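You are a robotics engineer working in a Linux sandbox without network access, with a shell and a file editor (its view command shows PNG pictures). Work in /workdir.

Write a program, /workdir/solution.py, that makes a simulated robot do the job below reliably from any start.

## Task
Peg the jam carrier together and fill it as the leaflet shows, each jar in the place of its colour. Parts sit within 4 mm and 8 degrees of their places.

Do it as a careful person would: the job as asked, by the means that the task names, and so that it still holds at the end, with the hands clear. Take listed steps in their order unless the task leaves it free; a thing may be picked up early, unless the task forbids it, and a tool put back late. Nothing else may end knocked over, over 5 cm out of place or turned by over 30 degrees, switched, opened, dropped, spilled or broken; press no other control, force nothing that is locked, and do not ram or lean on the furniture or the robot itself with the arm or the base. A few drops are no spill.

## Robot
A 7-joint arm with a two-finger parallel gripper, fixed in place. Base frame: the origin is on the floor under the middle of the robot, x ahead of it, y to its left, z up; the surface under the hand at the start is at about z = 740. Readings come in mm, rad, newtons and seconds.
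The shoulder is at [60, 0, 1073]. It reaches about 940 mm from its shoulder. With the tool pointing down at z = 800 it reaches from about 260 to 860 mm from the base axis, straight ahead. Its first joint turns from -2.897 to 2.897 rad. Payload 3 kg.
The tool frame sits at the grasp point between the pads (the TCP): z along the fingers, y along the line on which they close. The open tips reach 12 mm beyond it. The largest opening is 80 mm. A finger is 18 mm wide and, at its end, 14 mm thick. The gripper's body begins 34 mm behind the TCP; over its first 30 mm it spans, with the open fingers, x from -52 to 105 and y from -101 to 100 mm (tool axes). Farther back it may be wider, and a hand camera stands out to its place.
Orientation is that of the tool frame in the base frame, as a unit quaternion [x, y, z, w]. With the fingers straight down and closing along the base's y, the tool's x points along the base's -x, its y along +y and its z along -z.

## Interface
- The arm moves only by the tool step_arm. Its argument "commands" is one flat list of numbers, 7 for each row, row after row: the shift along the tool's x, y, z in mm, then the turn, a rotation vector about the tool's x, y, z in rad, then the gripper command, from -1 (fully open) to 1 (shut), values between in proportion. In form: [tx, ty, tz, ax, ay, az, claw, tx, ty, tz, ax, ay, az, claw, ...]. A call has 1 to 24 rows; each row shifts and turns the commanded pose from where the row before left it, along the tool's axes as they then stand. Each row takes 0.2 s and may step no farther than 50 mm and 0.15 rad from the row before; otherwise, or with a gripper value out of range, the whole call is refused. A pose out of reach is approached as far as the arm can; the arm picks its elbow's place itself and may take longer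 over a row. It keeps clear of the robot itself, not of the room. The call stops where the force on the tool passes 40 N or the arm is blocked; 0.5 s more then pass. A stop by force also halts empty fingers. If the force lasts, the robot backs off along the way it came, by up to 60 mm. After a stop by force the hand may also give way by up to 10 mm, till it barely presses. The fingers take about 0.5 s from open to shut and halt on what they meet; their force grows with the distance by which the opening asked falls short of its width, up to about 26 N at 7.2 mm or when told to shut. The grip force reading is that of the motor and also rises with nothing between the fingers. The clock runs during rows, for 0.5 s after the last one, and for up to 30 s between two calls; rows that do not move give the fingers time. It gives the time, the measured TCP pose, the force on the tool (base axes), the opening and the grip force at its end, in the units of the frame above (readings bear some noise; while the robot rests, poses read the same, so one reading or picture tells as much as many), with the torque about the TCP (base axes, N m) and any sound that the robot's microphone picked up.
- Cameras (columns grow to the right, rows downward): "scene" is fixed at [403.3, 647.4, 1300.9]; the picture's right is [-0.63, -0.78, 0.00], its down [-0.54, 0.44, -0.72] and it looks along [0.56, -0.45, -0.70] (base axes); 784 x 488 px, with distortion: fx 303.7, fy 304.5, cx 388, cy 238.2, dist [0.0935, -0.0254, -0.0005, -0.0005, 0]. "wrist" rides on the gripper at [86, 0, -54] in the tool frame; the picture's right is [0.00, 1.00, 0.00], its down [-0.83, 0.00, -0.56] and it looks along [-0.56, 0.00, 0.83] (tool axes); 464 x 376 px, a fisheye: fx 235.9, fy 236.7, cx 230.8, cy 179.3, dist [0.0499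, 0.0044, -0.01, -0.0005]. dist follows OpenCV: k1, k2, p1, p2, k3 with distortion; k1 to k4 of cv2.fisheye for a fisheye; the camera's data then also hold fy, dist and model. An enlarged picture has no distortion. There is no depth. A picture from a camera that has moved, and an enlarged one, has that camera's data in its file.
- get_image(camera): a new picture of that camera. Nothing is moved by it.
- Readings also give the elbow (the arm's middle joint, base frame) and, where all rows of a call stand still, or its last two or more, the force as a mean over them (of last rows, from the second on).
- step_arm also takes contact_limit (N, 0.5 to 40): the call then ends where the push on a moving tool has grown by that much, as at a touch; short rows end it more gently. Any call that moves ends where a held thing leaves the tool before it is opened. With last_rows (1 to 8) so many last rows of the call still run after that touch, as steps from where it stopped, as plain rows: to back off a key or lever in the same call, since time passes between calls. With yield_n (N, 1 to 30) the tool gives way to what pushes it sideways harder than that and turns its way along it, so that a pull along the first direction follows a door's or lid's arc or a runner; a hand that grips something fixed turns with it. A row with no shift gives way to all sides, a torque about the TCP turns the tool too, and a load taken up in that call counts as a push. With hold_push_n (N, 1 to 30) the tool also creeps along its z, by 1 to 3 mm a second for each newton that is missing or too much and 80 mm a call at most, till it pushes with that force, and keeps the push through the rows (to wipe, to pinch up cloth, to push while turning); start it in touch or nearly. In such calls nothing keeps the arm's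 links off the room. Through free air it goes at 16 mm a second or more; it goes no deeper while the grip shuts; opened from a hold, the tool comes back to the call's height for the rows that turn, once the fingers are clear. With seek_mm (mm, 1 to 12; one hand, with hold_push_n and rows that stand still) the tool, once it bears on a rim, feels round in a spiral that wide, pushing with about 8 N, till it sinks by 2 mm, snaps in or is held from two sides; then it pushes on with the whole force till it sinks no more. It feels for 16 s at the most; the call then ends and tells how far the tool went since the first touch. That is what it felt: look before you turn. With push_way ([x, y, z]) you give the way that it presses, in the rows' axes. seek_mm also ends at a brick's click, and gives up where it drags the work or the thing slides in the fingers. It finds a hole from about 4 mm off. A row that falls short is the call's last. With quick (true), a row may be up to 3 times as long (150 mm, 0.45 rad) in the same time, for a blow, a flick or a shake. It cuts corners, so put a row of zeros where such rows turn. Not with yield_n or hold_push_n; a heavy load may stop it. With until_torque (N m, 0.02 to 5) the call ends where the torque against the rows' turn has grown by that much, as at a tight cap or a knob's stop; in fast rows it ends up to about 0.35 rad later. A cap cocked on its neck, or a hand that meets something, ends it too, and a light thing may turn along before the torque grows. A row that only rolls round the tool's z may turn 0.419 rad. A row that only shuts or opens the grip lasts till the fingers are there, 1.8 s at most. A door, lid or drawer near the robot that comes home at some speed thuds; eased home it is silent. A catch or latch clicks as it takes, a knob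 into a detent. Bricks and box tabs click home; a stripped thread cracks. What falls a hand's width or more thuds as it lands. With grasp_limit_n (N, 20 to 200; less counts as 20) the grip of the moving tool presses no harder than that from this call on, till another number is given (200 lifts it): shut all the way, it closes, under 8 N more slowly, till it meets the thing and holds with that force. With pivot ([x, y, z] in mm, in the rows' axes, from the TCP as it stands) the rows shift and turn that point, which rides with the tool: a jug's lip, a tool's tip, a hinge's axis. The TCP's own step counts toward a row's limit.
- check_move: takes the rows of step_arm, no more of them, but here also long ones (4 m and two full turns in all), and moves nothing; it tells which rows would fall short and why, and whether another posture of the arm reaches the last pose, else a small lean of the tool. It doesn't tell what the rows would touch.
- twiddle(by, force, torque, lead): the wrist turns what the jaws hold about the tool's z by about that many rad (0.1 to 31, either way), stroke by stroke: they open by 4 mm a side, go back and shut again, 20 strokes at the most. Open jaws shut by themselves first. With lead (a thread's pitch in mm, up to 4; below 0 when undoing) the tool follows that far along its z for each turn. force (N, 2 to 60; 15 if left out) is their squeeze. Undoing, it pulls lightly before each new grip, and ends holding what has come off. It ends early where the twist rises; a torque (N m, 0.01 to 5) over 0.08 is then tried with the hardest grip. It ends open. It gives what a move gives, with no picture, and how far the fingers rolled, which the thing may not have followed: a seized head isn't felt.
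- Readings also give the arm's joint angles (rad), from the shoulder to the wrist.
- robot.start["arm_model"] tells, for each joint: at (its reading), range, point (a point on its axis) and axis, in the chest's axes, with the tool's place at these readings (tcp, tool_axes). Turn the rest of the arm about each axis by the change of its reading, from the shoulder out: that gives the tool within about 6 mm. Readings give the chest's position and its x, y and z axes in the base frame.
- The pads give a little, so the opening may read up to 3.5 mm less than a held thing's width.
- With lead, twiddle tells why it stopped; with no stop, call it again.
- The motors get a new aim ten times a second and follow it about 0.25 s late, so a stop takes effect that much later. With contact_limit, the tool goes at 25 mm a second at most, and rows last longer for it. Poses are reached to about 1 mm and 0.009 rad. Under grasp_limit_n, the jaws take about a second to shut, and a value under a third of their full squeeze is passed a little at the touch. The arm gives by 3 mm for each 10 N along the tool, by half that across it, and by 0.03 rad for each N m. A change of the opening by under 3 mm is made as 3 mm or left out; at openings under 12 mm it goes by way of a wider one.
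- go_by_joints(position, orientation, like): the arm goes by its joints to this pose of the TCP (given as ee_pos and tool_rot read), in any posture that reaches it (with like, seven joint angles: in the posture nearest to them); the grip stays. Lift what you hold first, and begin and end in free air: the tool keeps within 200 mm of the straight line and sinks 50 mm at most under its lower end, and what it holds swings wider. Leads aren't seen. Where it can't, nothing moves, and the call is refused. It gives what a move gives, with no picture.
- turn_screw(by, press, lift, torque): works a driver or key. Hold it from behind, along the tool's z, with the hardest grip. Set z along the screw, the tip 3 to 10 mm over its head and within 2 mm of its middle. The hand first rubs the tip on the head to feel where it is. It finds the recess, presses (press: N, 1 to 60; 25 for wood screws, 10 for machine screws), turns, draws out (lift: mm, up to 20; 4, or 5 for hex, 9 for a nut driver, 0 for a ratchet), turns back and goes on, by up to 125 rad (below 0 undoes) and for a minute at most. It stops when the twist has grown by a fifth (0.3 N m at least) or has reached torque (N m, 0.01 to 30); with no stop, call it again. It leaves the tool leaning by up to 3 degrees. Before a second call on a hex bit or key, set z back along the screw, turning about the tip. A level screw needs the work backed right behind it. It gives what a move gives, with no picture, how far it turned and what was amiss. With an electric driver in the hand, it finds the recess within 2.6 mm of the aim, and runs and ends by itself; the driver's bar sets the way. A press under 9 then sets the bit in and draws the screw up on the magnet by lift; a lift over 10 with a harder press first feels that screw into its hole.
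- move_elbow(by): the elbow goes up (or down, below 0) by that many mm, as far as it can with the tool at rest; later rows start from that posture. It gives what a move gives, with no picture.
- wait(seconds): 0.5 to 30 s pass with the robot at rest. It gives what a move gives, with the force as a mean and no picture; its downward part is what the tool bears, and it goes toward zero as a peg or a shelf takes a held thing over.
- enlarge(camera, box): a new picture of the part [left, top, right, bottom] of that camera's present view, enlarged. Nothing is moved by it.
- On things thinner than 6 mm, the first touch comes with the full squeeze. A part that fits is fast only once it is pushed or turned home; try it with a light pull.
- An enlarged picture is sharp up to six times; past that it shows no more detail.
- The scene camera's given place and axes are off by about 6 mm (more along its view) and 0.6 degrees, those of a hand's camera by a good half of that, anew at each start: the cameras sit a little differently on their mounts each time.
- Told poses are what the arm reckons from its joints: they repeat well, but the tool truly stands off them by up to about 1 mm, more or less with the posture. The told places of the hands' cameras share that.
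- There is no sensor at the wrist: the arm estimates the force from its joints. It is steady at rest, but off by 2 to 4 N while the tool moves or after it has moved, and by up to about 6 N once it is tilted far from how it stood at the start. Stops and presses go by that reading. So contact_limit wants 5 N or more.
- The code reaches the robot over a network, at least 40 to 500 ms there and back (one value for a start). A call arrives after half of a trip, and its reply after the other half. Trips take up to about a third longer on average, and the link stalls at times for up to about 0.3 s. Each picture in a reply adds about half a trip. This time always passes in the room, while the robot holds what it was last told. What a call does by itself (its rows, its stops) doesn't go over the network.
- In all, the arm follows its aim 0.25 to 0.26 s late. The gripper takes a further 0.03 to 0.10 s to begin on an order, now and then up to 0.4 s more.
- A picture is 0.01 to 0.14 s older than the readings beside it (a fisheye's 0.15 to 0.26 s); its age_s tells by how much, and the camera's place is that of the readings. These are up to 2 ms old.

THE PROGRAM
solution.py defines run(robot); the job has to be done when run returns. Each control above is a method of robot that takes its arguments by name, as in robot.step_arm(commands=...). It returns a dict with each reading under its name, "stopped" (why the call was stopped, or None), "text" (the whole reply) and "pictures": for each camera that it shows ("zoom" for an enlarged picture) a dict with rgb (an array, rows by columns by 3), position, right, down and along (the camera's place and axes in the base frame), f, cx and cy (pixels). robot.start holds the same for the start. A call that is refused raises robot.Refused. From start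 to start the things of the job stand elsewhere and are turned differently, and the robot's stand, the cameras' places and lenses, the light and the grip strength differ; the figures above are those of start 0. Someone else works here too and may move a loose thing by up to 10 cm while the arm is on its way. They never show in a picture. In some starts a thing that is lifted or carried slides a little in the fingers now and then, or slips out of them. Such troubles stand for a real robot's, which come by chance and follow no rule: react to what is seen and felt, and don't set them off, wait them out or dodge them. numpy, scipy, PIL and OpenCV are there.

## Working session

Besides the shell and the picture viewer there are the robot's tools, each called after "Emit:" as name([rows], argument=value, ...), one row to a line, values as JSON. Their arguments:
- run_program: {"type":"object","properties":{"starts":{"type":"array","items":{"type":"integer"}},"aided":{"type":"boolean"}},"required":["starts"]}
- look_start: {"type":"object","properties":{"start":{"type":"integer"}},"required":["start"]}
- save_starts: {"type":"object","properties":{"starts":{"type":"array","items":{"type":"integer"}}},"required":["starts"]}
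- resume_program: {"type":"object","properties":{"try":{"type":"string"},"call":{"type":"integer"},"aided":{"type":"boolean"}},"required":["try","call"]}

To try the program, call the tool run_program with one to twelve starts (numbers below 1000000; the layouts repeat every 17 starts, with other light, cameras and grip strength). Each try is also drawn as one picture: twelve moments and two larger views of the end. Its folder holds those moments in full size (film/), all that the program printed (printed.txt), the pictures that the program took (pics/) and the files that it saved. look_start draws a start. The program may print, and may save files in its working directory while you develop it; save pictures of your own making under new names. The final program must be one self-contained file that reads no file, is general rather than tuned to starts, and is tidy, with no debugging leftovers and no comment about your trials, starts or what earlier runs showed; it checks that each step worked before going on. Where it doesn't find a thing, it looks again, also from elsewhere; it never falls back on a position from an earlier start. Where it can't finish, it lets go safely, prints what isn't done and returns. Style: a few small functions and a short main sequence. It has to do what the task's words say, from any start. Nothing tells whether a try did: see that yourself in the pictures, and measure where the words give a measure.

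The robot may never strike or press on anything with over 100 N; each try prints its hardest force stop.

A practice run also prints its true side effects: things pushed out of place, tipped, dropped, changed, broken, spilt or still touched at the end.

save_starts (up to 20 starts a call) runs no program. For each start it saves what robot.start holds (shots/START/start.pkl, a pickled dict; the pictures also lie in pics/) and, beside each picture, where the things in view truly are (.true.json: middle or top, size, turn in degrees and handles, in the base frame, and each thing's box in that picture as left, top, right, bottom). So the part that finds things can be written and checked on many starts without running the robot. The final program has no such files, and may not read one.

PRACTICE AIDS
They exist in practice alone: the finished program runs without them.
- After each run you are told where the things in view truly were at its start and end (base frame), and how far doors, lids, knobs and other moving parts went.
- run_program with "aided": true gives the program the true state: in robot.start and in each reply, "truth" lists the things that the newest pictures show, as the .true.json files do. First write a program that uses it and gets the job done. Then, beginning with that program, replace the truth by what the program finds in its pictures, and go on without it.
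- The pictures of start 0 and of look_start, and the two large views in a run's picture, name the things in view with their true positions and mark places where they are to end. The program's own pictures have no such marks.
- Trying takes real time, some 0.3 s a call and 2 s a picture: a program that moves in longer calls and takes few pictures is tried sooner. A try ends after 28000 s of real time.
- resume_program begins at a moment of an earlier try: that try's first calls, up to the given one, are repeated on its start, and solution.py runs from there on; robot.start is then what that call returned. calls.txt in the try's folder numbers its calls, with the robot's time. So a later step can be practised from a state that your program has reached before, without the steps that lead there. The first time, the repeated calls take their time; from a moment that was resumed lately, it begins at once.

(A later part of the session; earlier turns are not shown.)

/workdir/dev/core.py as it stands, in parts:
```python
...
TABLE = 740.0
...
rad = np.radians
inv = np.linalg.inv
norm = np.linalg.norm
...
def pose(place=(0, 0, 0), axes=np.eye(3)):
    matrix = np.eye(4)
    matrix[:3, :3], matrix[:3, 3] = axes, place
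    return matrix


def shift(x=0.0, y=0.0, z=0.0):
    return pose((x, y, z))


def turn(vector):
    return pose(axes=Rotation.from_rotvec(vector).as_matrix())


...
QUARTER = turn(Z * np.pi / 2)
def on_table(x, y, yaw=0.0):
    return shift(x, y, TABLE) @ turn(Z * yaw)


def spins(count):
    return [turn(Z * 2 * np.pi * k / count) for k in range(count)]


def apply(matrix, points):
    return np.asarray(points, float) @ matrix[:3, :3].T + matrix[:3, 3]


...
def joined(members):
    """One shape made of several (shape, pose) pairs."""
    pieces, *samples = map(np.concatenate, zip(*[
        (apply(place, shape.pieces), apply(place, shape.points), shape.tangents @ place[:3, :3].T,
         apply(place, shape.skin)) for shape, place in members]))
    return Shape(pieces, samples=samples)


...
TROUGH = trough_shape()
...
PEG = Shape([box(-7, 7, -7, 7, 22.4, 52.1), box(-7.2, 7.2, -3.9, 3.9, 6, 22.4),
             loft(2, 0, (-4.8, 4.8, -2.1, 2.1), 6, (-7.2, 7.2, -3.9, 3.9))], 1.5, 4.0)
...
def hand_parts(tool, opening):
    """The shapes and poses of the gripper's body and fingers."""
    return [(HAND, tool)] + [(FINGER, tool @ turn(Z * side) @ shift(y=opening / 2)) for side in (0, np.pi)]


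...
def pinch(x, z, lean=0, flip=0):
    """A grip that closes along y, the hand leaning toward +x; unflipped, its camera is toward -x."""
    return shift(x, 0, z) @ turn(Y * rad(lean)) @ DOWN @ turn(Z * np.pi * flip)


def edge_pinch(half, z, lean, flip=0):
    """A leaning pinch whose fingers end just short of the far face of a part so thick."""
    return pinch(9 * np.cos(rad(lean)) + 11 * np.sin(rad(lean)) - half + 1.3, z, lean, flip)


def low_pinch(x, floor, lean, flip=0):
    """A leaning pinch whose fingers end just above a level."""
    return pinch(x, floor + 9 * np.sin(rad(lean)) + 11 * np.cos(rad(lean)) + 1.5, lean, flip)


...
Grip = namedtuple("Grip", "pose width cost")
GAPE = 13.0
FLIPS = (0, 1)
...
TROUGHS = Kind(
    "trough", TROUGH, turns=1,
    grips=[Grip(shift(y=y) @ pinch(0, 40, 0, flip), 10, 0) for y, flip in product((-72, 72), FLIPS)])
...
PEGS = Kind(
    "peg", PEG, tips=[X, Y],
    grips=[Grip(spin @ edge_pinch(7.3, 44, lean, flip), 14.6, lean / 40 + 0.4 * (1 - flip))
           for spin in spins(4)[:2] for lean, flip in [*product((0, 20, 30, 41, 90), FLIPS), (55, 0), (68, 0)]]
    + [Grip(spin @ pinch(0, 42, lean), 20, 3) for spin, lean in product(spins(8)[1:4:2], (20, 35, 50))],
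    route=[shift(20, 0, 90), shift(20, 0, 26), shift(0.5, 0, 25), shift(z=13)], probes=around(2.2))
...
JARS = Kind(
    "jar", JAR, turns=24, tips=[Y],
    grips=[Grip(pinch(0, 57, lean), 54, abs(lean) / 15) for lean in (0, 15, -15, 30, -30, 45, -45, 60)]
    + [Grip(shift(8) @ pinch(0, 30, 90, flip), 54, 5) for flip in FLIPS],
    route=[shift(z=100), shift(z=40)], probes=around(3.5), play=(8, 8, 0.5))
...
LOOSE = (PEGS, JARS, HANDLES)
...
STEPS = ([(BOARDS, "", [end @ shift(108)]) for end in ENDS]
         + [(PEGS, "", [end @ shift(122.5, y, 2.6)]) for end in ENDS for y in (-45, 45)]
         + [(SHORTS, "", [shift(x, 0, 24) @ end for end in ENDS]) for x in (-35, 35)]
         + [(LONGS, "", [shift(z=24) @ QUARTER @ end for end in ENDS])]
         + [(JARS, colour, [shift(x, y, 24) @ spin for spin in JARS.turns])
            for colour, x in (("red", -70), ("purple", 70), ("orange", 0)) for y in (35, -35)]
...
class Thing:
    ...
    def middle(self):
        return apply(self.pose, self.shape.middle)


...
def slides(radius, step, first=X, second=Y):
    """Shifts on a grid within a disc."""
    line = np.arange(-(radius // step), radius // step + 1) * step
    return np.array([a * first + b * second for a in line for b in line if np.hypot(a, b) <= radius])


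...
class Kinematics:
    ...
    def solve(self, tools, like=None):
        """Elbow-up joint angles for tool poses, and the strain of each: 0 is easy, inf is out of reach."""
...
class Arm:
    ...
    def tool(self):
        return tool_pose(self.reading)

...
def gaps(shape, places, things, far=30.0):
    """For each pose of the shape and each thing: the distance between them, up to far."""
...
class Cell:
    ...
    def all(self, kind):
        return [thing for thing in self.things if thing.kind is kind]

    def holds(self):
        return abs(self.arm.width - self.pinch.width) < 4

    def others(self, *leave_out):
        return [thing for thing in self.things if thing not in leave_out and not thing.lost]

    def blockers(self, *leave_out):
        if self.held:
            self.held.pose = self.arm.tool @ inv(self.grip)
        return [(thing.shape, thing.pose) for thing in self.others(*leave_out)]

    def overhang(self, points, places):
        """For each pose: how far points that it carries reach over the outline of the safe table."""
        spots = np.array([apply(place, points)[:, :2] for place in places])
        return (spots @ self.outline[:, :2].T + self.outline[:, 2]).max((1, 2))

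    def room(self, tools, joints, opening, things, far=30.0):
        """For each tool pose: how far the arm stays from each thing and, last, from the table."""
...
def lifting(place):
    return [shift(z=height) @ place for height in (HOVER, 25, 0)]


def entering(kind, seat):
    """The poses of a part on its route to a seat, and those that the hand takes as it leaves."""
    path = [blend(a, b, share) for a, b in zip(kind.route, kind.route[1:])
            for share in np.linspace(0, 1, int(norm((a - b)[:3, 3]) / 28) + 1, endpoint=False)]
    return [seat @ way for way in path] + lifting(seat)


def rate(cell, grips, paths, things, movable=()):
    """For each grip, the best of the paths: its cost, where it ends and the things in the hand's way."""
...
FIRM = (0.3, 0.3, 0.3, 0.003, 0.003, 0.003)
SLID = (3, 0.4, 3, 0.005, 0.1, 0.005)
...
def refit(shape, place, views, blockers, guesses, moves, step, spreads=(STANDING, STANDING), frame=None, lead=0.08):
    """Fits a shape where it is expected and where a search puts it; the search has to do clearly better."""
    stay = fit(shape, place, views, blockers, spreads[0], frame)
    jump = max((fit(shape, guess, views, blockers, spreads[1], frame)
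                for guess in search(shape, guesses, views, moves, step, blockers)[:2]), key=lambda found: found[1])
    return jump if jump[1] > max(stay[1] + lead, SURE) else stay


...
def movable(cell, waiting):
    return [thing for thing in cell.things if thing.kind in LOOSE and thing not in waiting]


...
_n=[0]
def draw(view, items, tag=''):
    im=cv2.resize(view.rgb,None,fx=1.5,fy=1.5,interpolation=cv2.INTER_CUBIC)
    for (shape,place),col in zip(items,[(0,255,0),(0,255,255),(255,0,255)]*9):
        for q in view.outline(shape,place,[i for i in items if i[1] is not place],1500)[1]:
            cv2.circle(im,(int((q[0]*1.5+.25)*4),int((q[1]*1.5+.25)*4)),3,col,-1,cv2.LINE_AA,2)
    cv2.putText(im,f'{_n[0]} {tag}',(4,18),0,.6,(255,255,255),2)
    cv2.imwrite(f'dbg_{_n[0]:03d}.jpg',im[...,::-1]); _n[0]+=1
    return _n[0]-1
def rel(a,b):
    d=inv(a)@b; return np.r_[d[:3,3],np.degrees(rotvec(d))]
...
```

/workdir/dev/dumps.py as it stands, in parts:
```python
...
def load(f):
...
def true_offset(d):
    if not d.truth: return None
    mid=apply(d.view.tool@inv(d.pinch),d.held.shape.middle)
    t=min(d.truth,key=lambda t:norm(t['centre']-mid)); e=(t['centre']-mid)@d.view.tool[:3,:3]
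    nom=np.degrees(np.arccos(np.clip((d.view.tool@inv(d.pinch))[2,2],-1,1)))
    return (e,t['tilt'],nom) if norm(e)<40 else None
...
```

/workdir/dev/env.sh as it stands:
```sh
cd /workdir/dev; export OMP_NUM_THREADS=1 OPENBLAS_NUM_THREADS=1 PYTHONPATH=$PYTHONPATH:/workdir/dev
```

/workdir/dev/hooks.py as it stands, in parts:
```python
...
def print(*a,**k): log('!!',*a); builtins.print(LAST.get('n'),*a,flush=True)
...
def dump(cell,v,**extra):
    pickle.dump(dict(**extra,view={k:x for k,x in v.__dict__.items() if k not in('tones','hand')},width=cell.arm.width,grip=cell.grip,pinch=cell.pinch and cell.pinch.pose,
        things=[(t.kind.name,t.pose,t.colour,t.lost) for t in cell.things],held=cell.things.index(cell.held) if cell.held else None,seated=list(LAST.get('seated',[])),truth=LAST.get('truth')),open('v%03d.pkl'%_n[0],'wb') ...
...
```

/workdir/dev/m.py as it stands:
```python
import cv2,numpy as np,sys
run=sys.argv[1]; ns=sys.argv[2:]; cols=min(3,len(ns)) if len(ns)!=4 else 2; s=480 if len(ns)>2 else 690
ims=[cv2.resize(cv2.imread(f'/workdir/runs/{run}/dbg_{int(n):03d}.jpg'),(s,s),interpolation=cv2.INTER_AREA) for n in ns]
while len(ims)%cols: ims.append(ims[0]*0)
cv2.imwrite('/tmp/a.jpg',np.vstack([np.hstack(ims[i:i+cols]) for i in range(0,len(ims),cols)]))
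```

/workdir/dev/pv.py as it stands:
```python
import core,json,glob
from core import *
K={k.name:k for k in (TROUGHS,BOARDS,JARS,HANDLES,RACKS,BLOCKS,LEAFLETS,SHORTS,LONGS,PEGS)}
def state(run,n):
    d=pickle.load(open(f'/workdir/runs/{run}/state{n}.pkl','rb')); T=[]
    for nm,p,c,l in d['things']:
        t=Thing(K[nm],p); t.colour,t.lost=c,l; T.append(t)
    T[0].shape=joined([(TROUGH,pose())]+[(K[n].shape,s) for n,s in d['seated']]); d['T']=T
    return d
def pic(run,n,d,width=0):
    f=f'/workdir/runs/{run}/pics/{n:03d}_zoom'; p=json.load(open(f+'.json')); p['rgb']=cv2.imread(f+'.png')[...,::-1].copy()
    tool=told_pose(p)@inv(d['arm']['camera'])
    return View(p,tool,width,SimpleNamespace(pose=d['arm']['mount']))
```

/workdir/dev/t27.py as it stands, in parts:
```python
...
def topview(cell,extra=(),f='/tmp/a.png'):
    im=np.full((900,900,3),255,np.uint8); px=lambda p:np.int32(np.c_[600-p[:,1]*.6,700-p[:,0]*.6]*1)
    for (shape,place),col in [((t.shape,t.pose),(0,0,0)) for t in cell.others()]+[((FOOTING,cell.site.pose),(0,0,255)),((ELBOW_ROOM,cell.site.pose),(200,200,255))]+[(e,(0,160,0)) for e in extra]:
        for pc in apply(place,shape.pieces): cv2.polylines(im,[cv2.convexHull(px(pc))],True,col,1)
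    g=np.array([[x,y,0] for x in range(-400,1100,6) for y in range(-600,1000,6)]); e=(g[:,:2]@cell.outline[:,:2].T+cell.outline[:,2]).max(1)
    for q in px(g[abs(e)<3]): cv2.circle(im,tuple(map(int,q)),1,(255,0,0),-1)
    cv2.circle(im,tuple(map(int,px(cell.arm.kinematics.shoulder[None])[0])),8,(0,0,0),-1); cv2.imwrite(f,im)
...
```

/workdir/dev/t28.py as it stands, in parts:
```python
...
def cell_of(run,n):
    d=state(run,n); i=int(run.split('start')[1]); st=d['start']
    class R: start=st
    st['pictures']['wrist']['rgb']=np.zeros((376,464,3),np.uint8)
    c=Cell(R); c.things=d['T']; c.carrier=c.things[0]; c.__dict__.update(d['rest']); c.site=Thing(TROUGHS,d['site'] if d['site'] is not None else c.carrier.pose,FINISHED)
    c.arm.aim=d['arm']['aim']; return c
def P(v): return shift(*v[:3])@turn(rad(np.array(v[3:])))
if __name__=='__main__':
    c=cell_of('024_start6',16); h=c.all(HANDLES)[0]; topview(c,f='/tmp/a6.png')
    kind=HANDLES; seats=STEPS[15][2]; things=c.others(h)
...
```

```bash
cd /workdir/dev; . ./env.sh; python3 m.py 024_start5 154 155 159 179 245 247; cp /tmp/a.jpg /tmp/b.jpg; python3 m.py 024_start1 60 62 63 64; grep -v TRUE ../runs/024_start5/log.txt | sed -n '/STEP 15 /,/STEP 16 /p' | cut -c1-190 | sed -n '51,90p'
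```

```text
  likely [296.2 313.9 27.1]u-0.0 [441.9 360.6 27.1]u-0.0 [705.2 435.9 32.9]u1.0 [727.1 429.3 32.9]u1.0 #191
  examine 0.09 [319.6 335.8 767.1 102.8 39.5 -102.8] #192 3 call 1145
  examine 0.12 [467.7 341.8 767.1 -105.6 36.0 105.6] #193 3 call 1154
  examine 0.18 [705.0 434.9 740.0 0.0 -0.0 -103.0] #194 3 call 1164
  likely [447.1 538.5 27.1]u-0.0 [813.5 171.3 32.9]u1.0 [407.9 594.7 27.1]u0.0 [441.5 543.5 50.7]u-0.1 #195
  examine 0.22 [470.1 563.8 767.1 99.4 43.4 -99.4] #196 3 call 1186
  examine 0.19 [812.6 171.9 740.0 0.0 -0.0 164.9] #197 3 call 1195
  examine 0.21 [429.5 620.5 767.1 99.4 43.4 -99.4] #198 3 call 1204
  likely [846.2 161.3 27.1]u-0.0 [452.9 544.0 27.1]u0.0 [404.4 593.9 27.1]u-0.0 [433.9 524.3 27.1]u-0.0 #199
  examine 0.80 [830.6 194.1 768.6 50.8 78.5 -51.5] #200 3 call 1228
  found [830.6 194.1 768.6 50.8 78.5 -51.5]
  look jar orange [0.0 -0.1 0.2 -0.5 -0.0 0.0] 0.87 #201
PICK jar orange grip 9 cost 7.7 at [844.3 163.9] call 1231
  hover 0.85 [-0.1 -0.4 -0.0] #202 
  width 53.9
 PUT at [598.2 16.8]
   hand [0.1 -0.2 0.3 0.0 -0.0 -0.0] 0.93 #203
  stop: stopped in row 3: the force on the tool changed by as much as was asked; the commanded pos [-2.0 -0.2 3.1] call 1250
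  look jar orange [0.0 -7.5 0.7 -0.6 0.0 -0.0] 0.93 #204
PICK jar orange grip 4 cost 2.9 at [626.7 -2.3] call 1256
  hover 0.92 [-0.0 -0.2 0.0] #205 
  width 53.3
 PUT at [691.1 -76.8]
   hand [0.1 0.3 0.0 -0.0 -0.0 0.0] 0.85 #206
  look jar orange [0.6 0.3 0.0 0.0 -0.0 0.0] 0.99 #207
PICK jar orange grip 0 cost 0.2 at [690.5 -77.0] call 1281
  hover 0.98 [0.1 0.5 0.1] #208 
  width 53.9
   hand [0.1 -0.2 0.1 0.0 -0.0 0.0] 0.80 car [16.1 -3.4 3.4] 0.85 at [-9.7 15.4 100.1 -0.3 -0.0 -3.3] F [-0.7 -0.5 -2.5] #209
   hand [0.3 -0.4 0.2 0.0 -0.0 0.0] 0.93 car [0.3 0.1 -0.0] 0.81 at [-0.3 0.1 40.2 -0.3 0.1 -0.1] F [-1.6 0.8 -0.4] #210
   hand [0.3 -0.4 0.0 0.0 -0.1 0.0] 0.95 car [0.2 0.1 0.1] 0.80 at [-0.3 0.3 0.7 -0.1 -0.4 -0.1] F [-0.2 -1.0 6.3] #211
    car [-0.2 -0.1 -0.1] 0.79 at  F [-0.5 1.3 -0.7] #212
  seated [-0.0 0.4 0.1] 0.88 #213
== STEP 16 handle call 1307 real 3280 clock 2084
```

View /tmp/b.jpg

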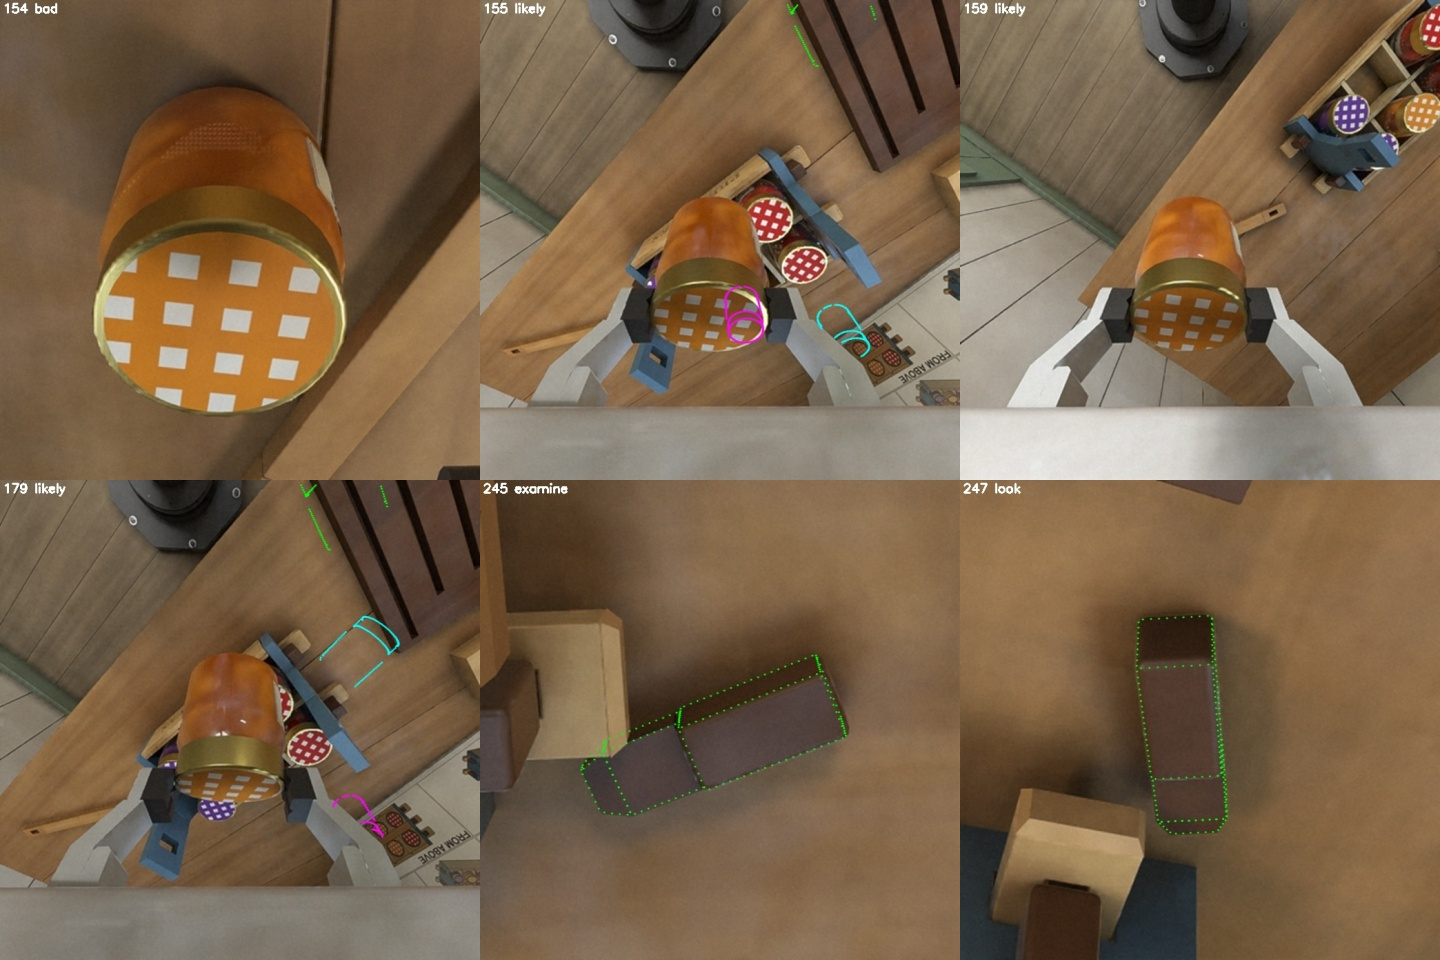

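View /tmp/a.jpg

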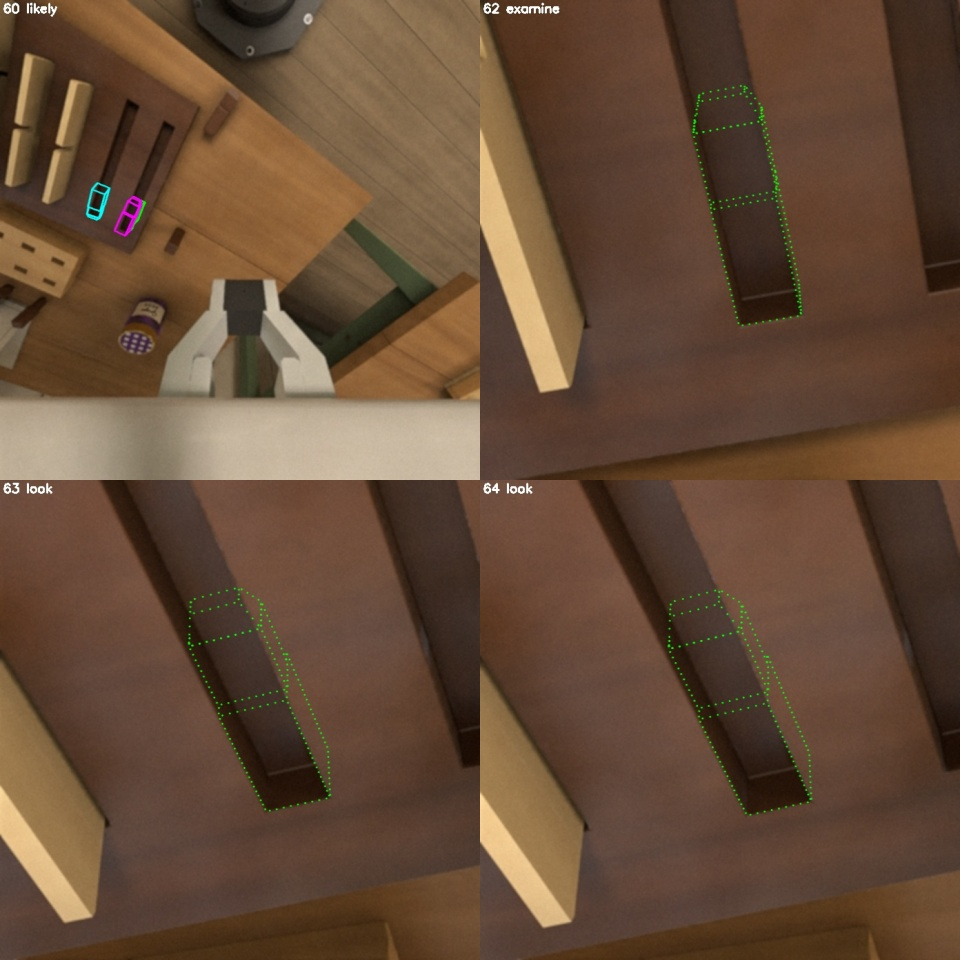

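```bash
cd /workdir/dev; . ./env.sh; cat t26.py; ls ../runs/024_start2 | head -20; ls ../runs/024_start2/v0[23]*.pkl; cat > t29.py <<'E'
import core,re
from dumps import *
# every in-hand slide that was reported: picture, fit and truth
out=[]
for run,n in (('024_start2',26),('024_start2',27),('024_start5',239),('024_start5',154)):
    d=load(f'/workdir/runs/{run}/v{n:03d}.pkl'); v=d.view; part=d.held; tool=v.tool
    place=tool@inv(d.grip); bl=d.blockers(part)
    step = 2.5 / norm(part.shape.corners - d.grip[:3, 3], axis=1).max()
    guesses = [tool @ turn(Y * angle) @ inv(d.grip) for angle in np.arange(-0.35, 0.35, step)]
    p,s=refit(part.shape, place, [v], bl, guesses, slides(22, 1.3, tool[:3, 0], tool[:3, 2]), 1.3, (FIRM, SLID), tool, lead=.17)
    print(run,n,'w %.1f'%d.width,rel(inv(p)@tool,d.pinch),'%.2f'%s,true_offset(d))
    core._n[0]=900+len(out); draw(v,[(part.shape,p)],'x'); out.append(cv2.imread('dbg_%03d.jpg'%(900+len(out))))
cv2.imwrite('/tmp/a.jpg',np.vstack([np.hstack(out[:2]),np.hstack(out[2:])]))
E
python3 t29.py; rm -f dbg_9*.jpg
```

```text
from pv import *
def trial(run,n,pics,kind,name,spot,colour='',hint=True):
    d=state(run,n); cell=Cell(Fake(int(run.split('start')[1]))); cell.things=d['T']; cell.carrier=d['T'][0]; cell.outline=d['rest']['outline']
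    th=min([t for t in cell.all(kind) if t.colour==colour],key=lambda t:norm(t.middle[:2]-spot)); th.lost=True
    V=[pic(run,k,d) for k in pics]; t0=time.time(); S=[]
    f0=core.settle
    def f(*a): r=f0(*a); S.append(r); return r
    core.settle=f
    P=likely_places(cell,th,Chart(V,np.r_[spot,TABLE],260)); core.settle=f0
    print(run,name,'%.0fs'%(time.time()-t0),len(S),[(f1(apply(p,th.shape.middle)),round(p[2,2],1),[round(s,2) for q,s in S if q is p]) for p in P[:4]])
    return draw(V[0],[(th.shape,p) for p in P[:3]],name)
f1=lambda a:'['+' '.join('%.0f'%x for x in a)+']'
if __name__=='__main__':
    os.makedirs('/workdir/runs/tmp',exist_ok=True); os.chdir('/workdir/runs/tmp')
    exec(sys.argv[1])
calls.txt
dbg_000.jpg
dbg_001.jpg
dbg_002.jpg
dbg_003.jpg
dbg_004.jpg
dbg_005.jpg
dbg_006.jpg
dbg_007.jpg
dbg_008.jpg
dbg_009.jpg
dbg_010.jpg
dbg_011.jpg
dbg_012.jpg
dbg_013.jpg
dbg_014.jpg
dbg_015.jpg
dbg_016.jpg
dbg_017.jpg
dbg_018.jpg
../runs/024_start2/v020.pkl
../runs/024_start2/v021.pkl
../runs/024_start2/v026.pkl
../runs/024_start2/v027.pkl
../runs/024_start2/v034.pkl
../runs/024_start2/v038.pkl
024_start2 26 w 14.1 [ 6.6 -0.2 10.8  0.   2.3 -0. ] 0.86 (array([ 7. ,  0.1, 11.9]), 2, np.float64(0.14984566435002794))
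024_start2 27 w 14.1 [-0.   0.2 -0.1 -0.  -0.   0. ] 0.76 (array([-0.4, -1. , -1.6]), 12, np.float64(0.20032384104087134))
024_start5 239 w 13.9 [-0.5 -0.5 19.7  0.2  1.6 -0. ] 0.99 (array([ 1. ,  0.3, 19.3]), 1, np.float64(0.11460315364067422))
024_start5 154 w 49.8 [ 0.3 -0.4  7.4  0.  -0.7 -0. ] 0.80 (array([0.8, 0.3, 7.1]), 1, np.float64(0.0))
```

View /tmp/a.jpg

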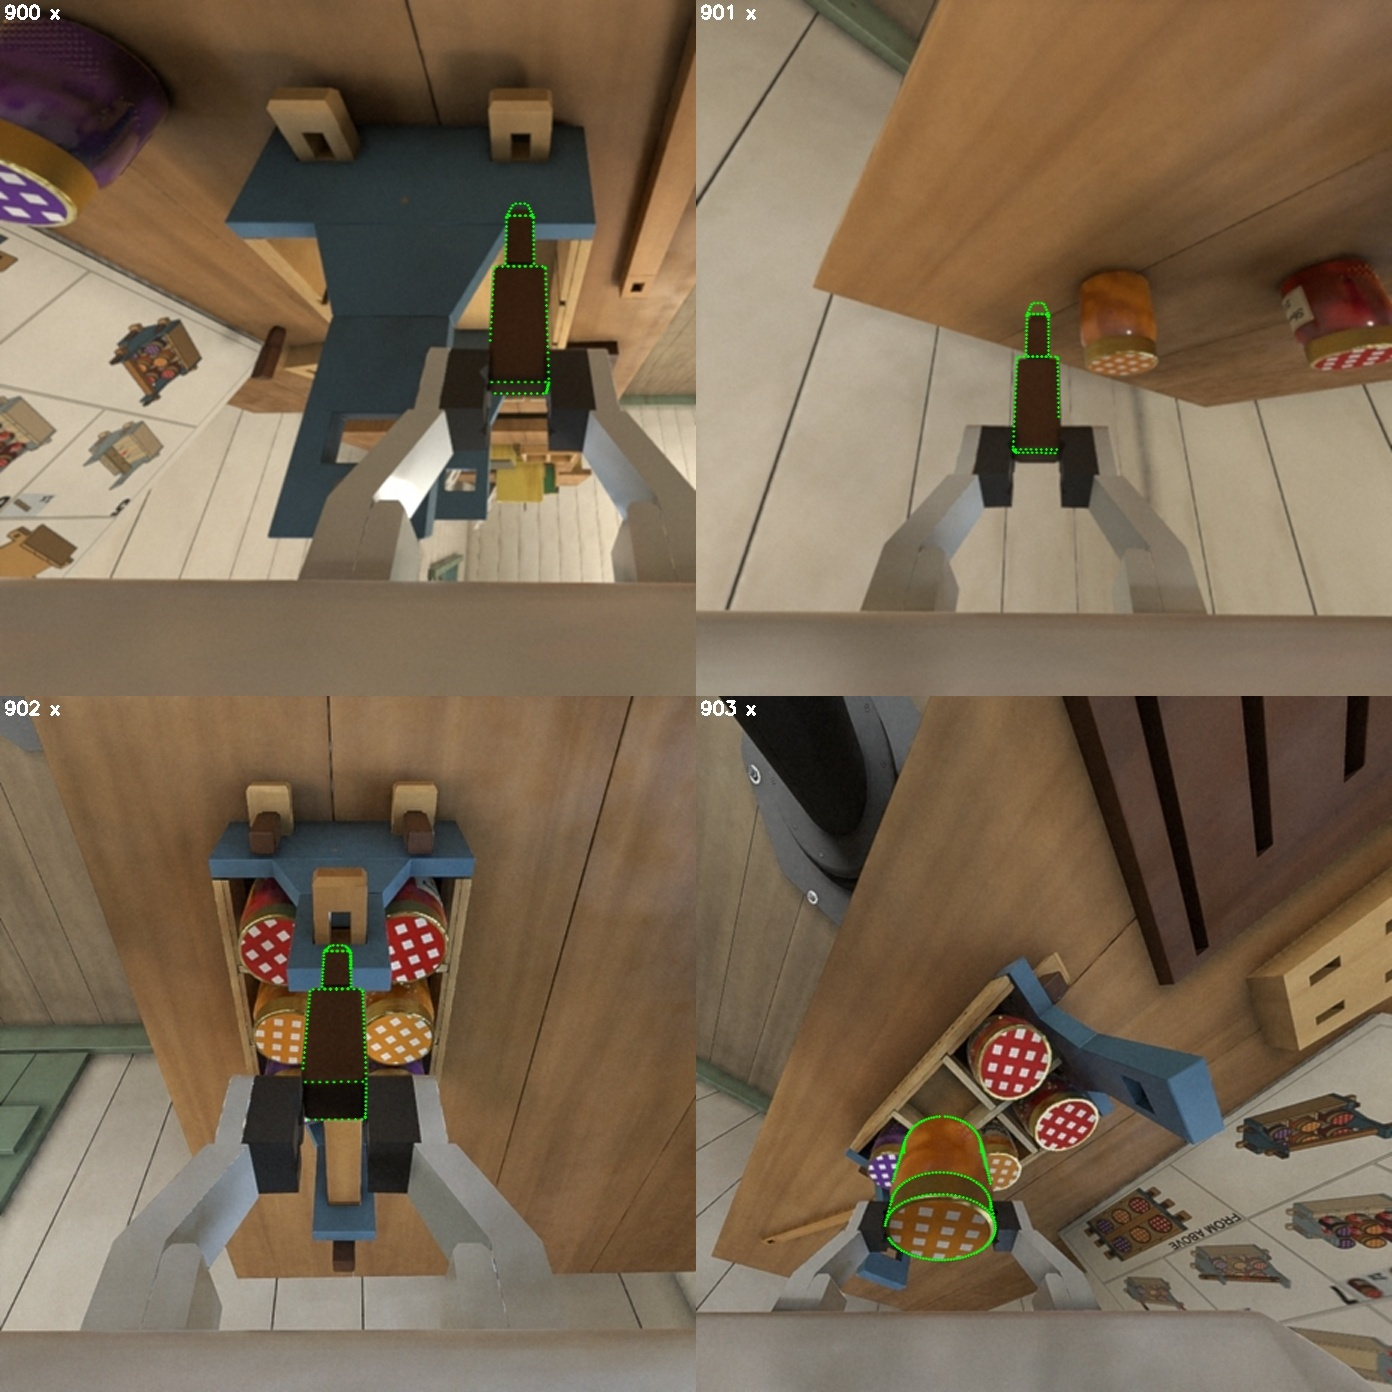

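```bash
cd /workdir/dev; . ./env.sh
cat > t30.py <<'E'
from t28 import *
c=cell_of('024_start5',18); pg=c.all(PEGS)[0]; pg.pose=P([515.0,370.9,747.2,54.6,-88.3,-88.3]); things=c.others(pg)
print(rel(c.carrier.pose,pg.pose),apply(inv(c.carrier.pose),pg.middle),[t.kind.name for t in things])
for k,g in enumerate(PEGS.grips):
    for sp in PEGS.turns:
        T=np.array(lifting(pg.pose@sp))@g.pose
        if T[0,2,2]>-.3: continue
        J,s=c.arm.kinematics.solve(T); print(k,'strain',s.max().round(1),c.room(T,J,g.width+GAPE,things).min(0))
topview(c)
# depth of grips
c=cell_of('024_start5',18); C=c.carrier
def clear(kind,seat,grip,shape):
    T=np.array(entering(kind,shift(z=TABLE)@seat))@grip; th=[Thing(TROUGHS,shift(z=TABLE),shape)]
    return min(gaps(s,T@p,th).min() for w in (kind is JARS and 54 or 14.6,) for s,p in hand_parts(pose(),w+GAPE))
low=joined([(TROUGH,pose())]+[(k.shape,s[0]) for k,_,s in STEPS[:2]+STEPS[3:6]]); top=joined([(TROUGH,pose())]+[(k.shape,s[0]) for k,_,s in STEPS[:16]])
for lean,flip in product((0,20,30,41,55),FLIPS):
    print(lean,flip,'low',[round(clear(PEGS,STEPS[2][2][0],edge_pinch(7.3,z,lean,flip),low),1) for z in (44,41,38,36)],'top',[round(clear(PEGS,STEPS[16][2][0],edge_pinch(7.3,z,lean,flip),top),1) for z in (44,41,38,36)])
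E
python3 t30.py
```

```text
[-137.4   69.1    7.2   77.6  -54.4  -54.3] [-161.8   60.2    7.2] ['trough', 'rack', 'leaflet', 'peg block']
14 strain inf [  8.5 -12.3  30.   -7.7 -76.1]
15 strain 0.2 [  8.5 -14.6  30.   -7.7 -20.7]
16 strain inf [  8.  -13.5  30.    3.3 -59.5]
17 strain 0.2 [  8.  -13.5  30.    3.4  -9. ]
18 strain inf [  8.  -14.3  30.   14.4 -39.1]
19 strain 0.2 [ 8.  -6.9 30.  14.4  1.2]
20 strain 0.0 [-11.8  30.   30.   30.    1.2]
21 strain 0.0 [-14.8  30.   30.   30.    1.2]
22 strain inf [  9.7 -14.3  30.   23.4 -11.1]
23 strain inf [ 5.6 -0.1 30.  29.8  1.2]
25 strain inf [  8.1 -15.3  30.   20.3 -62.5]
26 strain inf [  3.1 -13.7  30.   30.  -55.3]
28 strain 0.2 [ 11.2 -12.   30.  -15.8 -62.6]
29 strain 0.1 [  8.5 -14.1  30.  -14.4 -55.4]
0 0 low [np.float64(-10.4), np.float64(-13.4), np.float64(-13.6), np.float64(-14.0)] top [np.float64(2.5), np.float64(2.5), np.float64(2.5), np.float64(2.5)]
0 1 low [np.float64(-10.4), np.float64(-13.4), np.float64(-13.6), np.float64(-14.0)] top [np.float64(2.5), np.float64(2.5), np.float64(2.5), np.float64(2.5)]
20 0 low [np.float64(2.0), np.float64(2.1), np.float64(2.4), np.float64(1.4)] top [np.float64(2.2), np.float64(2.9), np.float64(2.4), np.float64(2.8)]
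20 1 low [np.float64(2.0), np.float64(2.1), np.float64(1.8), np.float64(1.4)] top [np.float64(2.2), np.float64(2.9), np.float64(2.4), np.float64(2.8)]
30 0 low [np.float64(2.5), np.float64(1.9), np.float64(1.9), np.float64(1.3)] top [np.float64(2.5), np.float64(1.9), np.float64(2.8), np.float64(2.2)]
30 1 low [np.float64(2.5), np.float64(1.9), np.float64(1.9), np.float64(1.3)] top [np.float64(2.5), np.float64(1.9), np.float64(2.8), np.float64(2.2)]
41 0 low [np.float64(1.9), np.float64(2.5), np.float64(1.9), np.float64(0.8)] top [np.float64(3.1), np.float64(2.6), np.float64(1.8), np.float64(2.8)]
41 1 low [np.float64(1.9), np.float64(2.5), np.float64(1.9), np.float64(0.8)] top [np.float64(3.1), np.float64(2.6), np.float64(1.8), np.float64(2.8)]
55 0 low [np.float64(2.0), np.float64(2.1), np.float64(2.0), np.float64(0.8)] top [np.float64(5.1), np.float64(3.4), np.float64(2.0), np.float64(2.8)]
55 1 low [np.float64(2.0), np.float64(2.1), np.float64(2.0), np.float64(0.8)] top [np.float64(5.1), np.float64(3.4), np.float64(2.0), np.float64(2.8)]
```

```bash
cd /workdir/dev; . ./env.sh; cat > t31.py <<'E'
from t28 import *
rng=np.random.default_rng(0)
G={}
for k,spin in enumerate(spins(4)[:2]):
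    for lean,flip in product((55,68,90,115,135),FLIPS):
        G['h%d.%d'%(lean,flip),k]=Grip(spin@edge_pinch(7.3,38,lean,flip) if lean<=90 else spin@shift(z=38)@turn(Y*np.pi/2)@low_pinch(0,-7.5,lean-90,flip),14.6,0)
    for lean,flip in product((0,25,-25,45,-45),FLIPS):
        G['e%d.%d'%(lean,flip),k]=Grip(spin@shift(z=26)@turn(Y*np.pi/2)@QUARTER@pinch(0,9*abs(np.sin(rad(lean)))+11*np.cos(rad(lean))-6,lean,flip),52,0)
names=sorted({n for n,_ in G}); R=[]; info=[]
for run,n in (('024_start5',18),('024_start1',5),('024_start2',4),('024_start9',17),('024_start11',3),('024_start8',6),('024_start6',5),('024_start4',3)):
    c=cell_of(run,n); pg=c.all(PEGS)[0]; things=c.others(pg); fixed=[t for t in things if t.kind not in LOOSE]; cnt=0
    while cnt<25:
        k=rng.integers(2); xy=c.carrier.middle[:2]+rng.uniform(-330,330,2); place=on_table(*xy,rng.uniform(0,6.28))@PEGS.rests[2-k]
        g=gaps(PEG,place[None],things,60.)[0]
        if g.min()<0 or min(x for x,t in zip(g,things) if t in fixed)>=60 or c.overhang(PEG.corners,place[None])[0]>25: continue
        cnt+=1; grips=[G[nm,k] for nm in names]
        o=rate(c,grips,[lifting(place@s) for s in PEGS.turns],things,movable(c,(pg,)))
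        R.append([x.cost<np.inf for x in o]); info.append((things[g.argmin()].kind.name,round(g.min()),int(norm(xy-(60,0)))))
R=np.array(R); pickle.dump((names,R,info),open('/tmp/r31.pkl','wb'))
base=[names.index(n) for n in ('h55.0','h68.0','h90.0','h90.1')]; cov=R[:,base].any(1); print('base',cov.mean(),'all',R.any(1).mean())
for _ in range(10):
    k=(R&~cov[:,None]).sum(0).argmax(); cov|=R[:,k]; print(names[k],cov.mean())
print([i for i,r in zip(info,R) if not r.any()])
E
time python3 t31.py
```

```text
base 0.245 all 0.6
e-25.1 0.365
e0.0 0.445
e0.1 0.495
e25.0 0.525
h55.1 0.555
h115.0 0.575
e-45.1 0.585
e25.1 0.59
h115.1 0.595
h68.1 0.6
[('trough', 28, 405), ('trough', 20, 498), ('trough', 5, 434), ('leaflet', 2, 808), ('leaflet', 4, 868), ('trough', 11, 622), ('trough', 56, 729), ('leaflet', 2, 780), ('leaflet', 48, 797), ('leaflet', 19, 836), ('leaflet', 3, 867), ('trough', 22, 764), ('leaflet', 1, 962), ('leaflet', 47, 835), ('trough', 5, 517), ('leaflet', 27, 770), ('trough', 8, 540), ('peg block', 12, 733), ('trough', 17, 764), ('leaflet', 40, 789), ('leaflet', 8, 833), ('leaflet', 56, 863), ('leaflet', 19, 785), ('peg block', 0, 737), ('peg block', 15, 720), ('rack', 19, 673), ('rack', 7, 618), ('peg block', 6, 738), ('rack', 5, 478), ('trough', 3, 623), ('peg', 5, 771), ('leaflet', 45, 824), ('rack', 16, 684), ('leaflet', 21, 808), ('trough', 10, 551), ('rack', 9, 569), ('rack', 1, 573), ('leaflet', 9, 725), ('trough', 24, 590), ('leaflet', 27, 674), ('trough', 19, 601), ('leaflet', 16, 805), ('trough', 10, 570), ('trough', 0, 553), ('leaflet', 14, 818), ('jar', 31, 806), ('rack', 7, 644), ('peg', 16, 774), ('leaflet', 26, 811), ('trough', 11, 643), ('trough', 1, 547), ('trough', 13, 396), ('trough', 11, 564), ('trough', 8, 551), ('leaflet', 3, 765), ('rack',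 3, 415), ('leaflet', 3, 790), ('trough', 31, 395), ('rack', 3, 401), ('peg block', 1, 689), ('leaflet', 12, 830), ('jar', 8, 858), ('leaflet', 5, 834), ('jar', 9, 850), ('trough', 6, 559), ('peg block', 19, 813), ('jar', 15, 817), ('jar', 24, 818), ('rack', 3, 361), ('leaflet', 38, 814), ('rack', 4, 631), ('leaflet', 15, 822), ('peg block', 26, 734), ('leaflet', 22, 761), ('trough', 7, 658), ('trough', 10, 710), ('leaflet', 30, 756), ('peg', 26, 713), ('leaflet', 26, 739), ('trough', 19, 724)]
real	0m54.858s
user	0m54.465s
sys	0m0.194s
```

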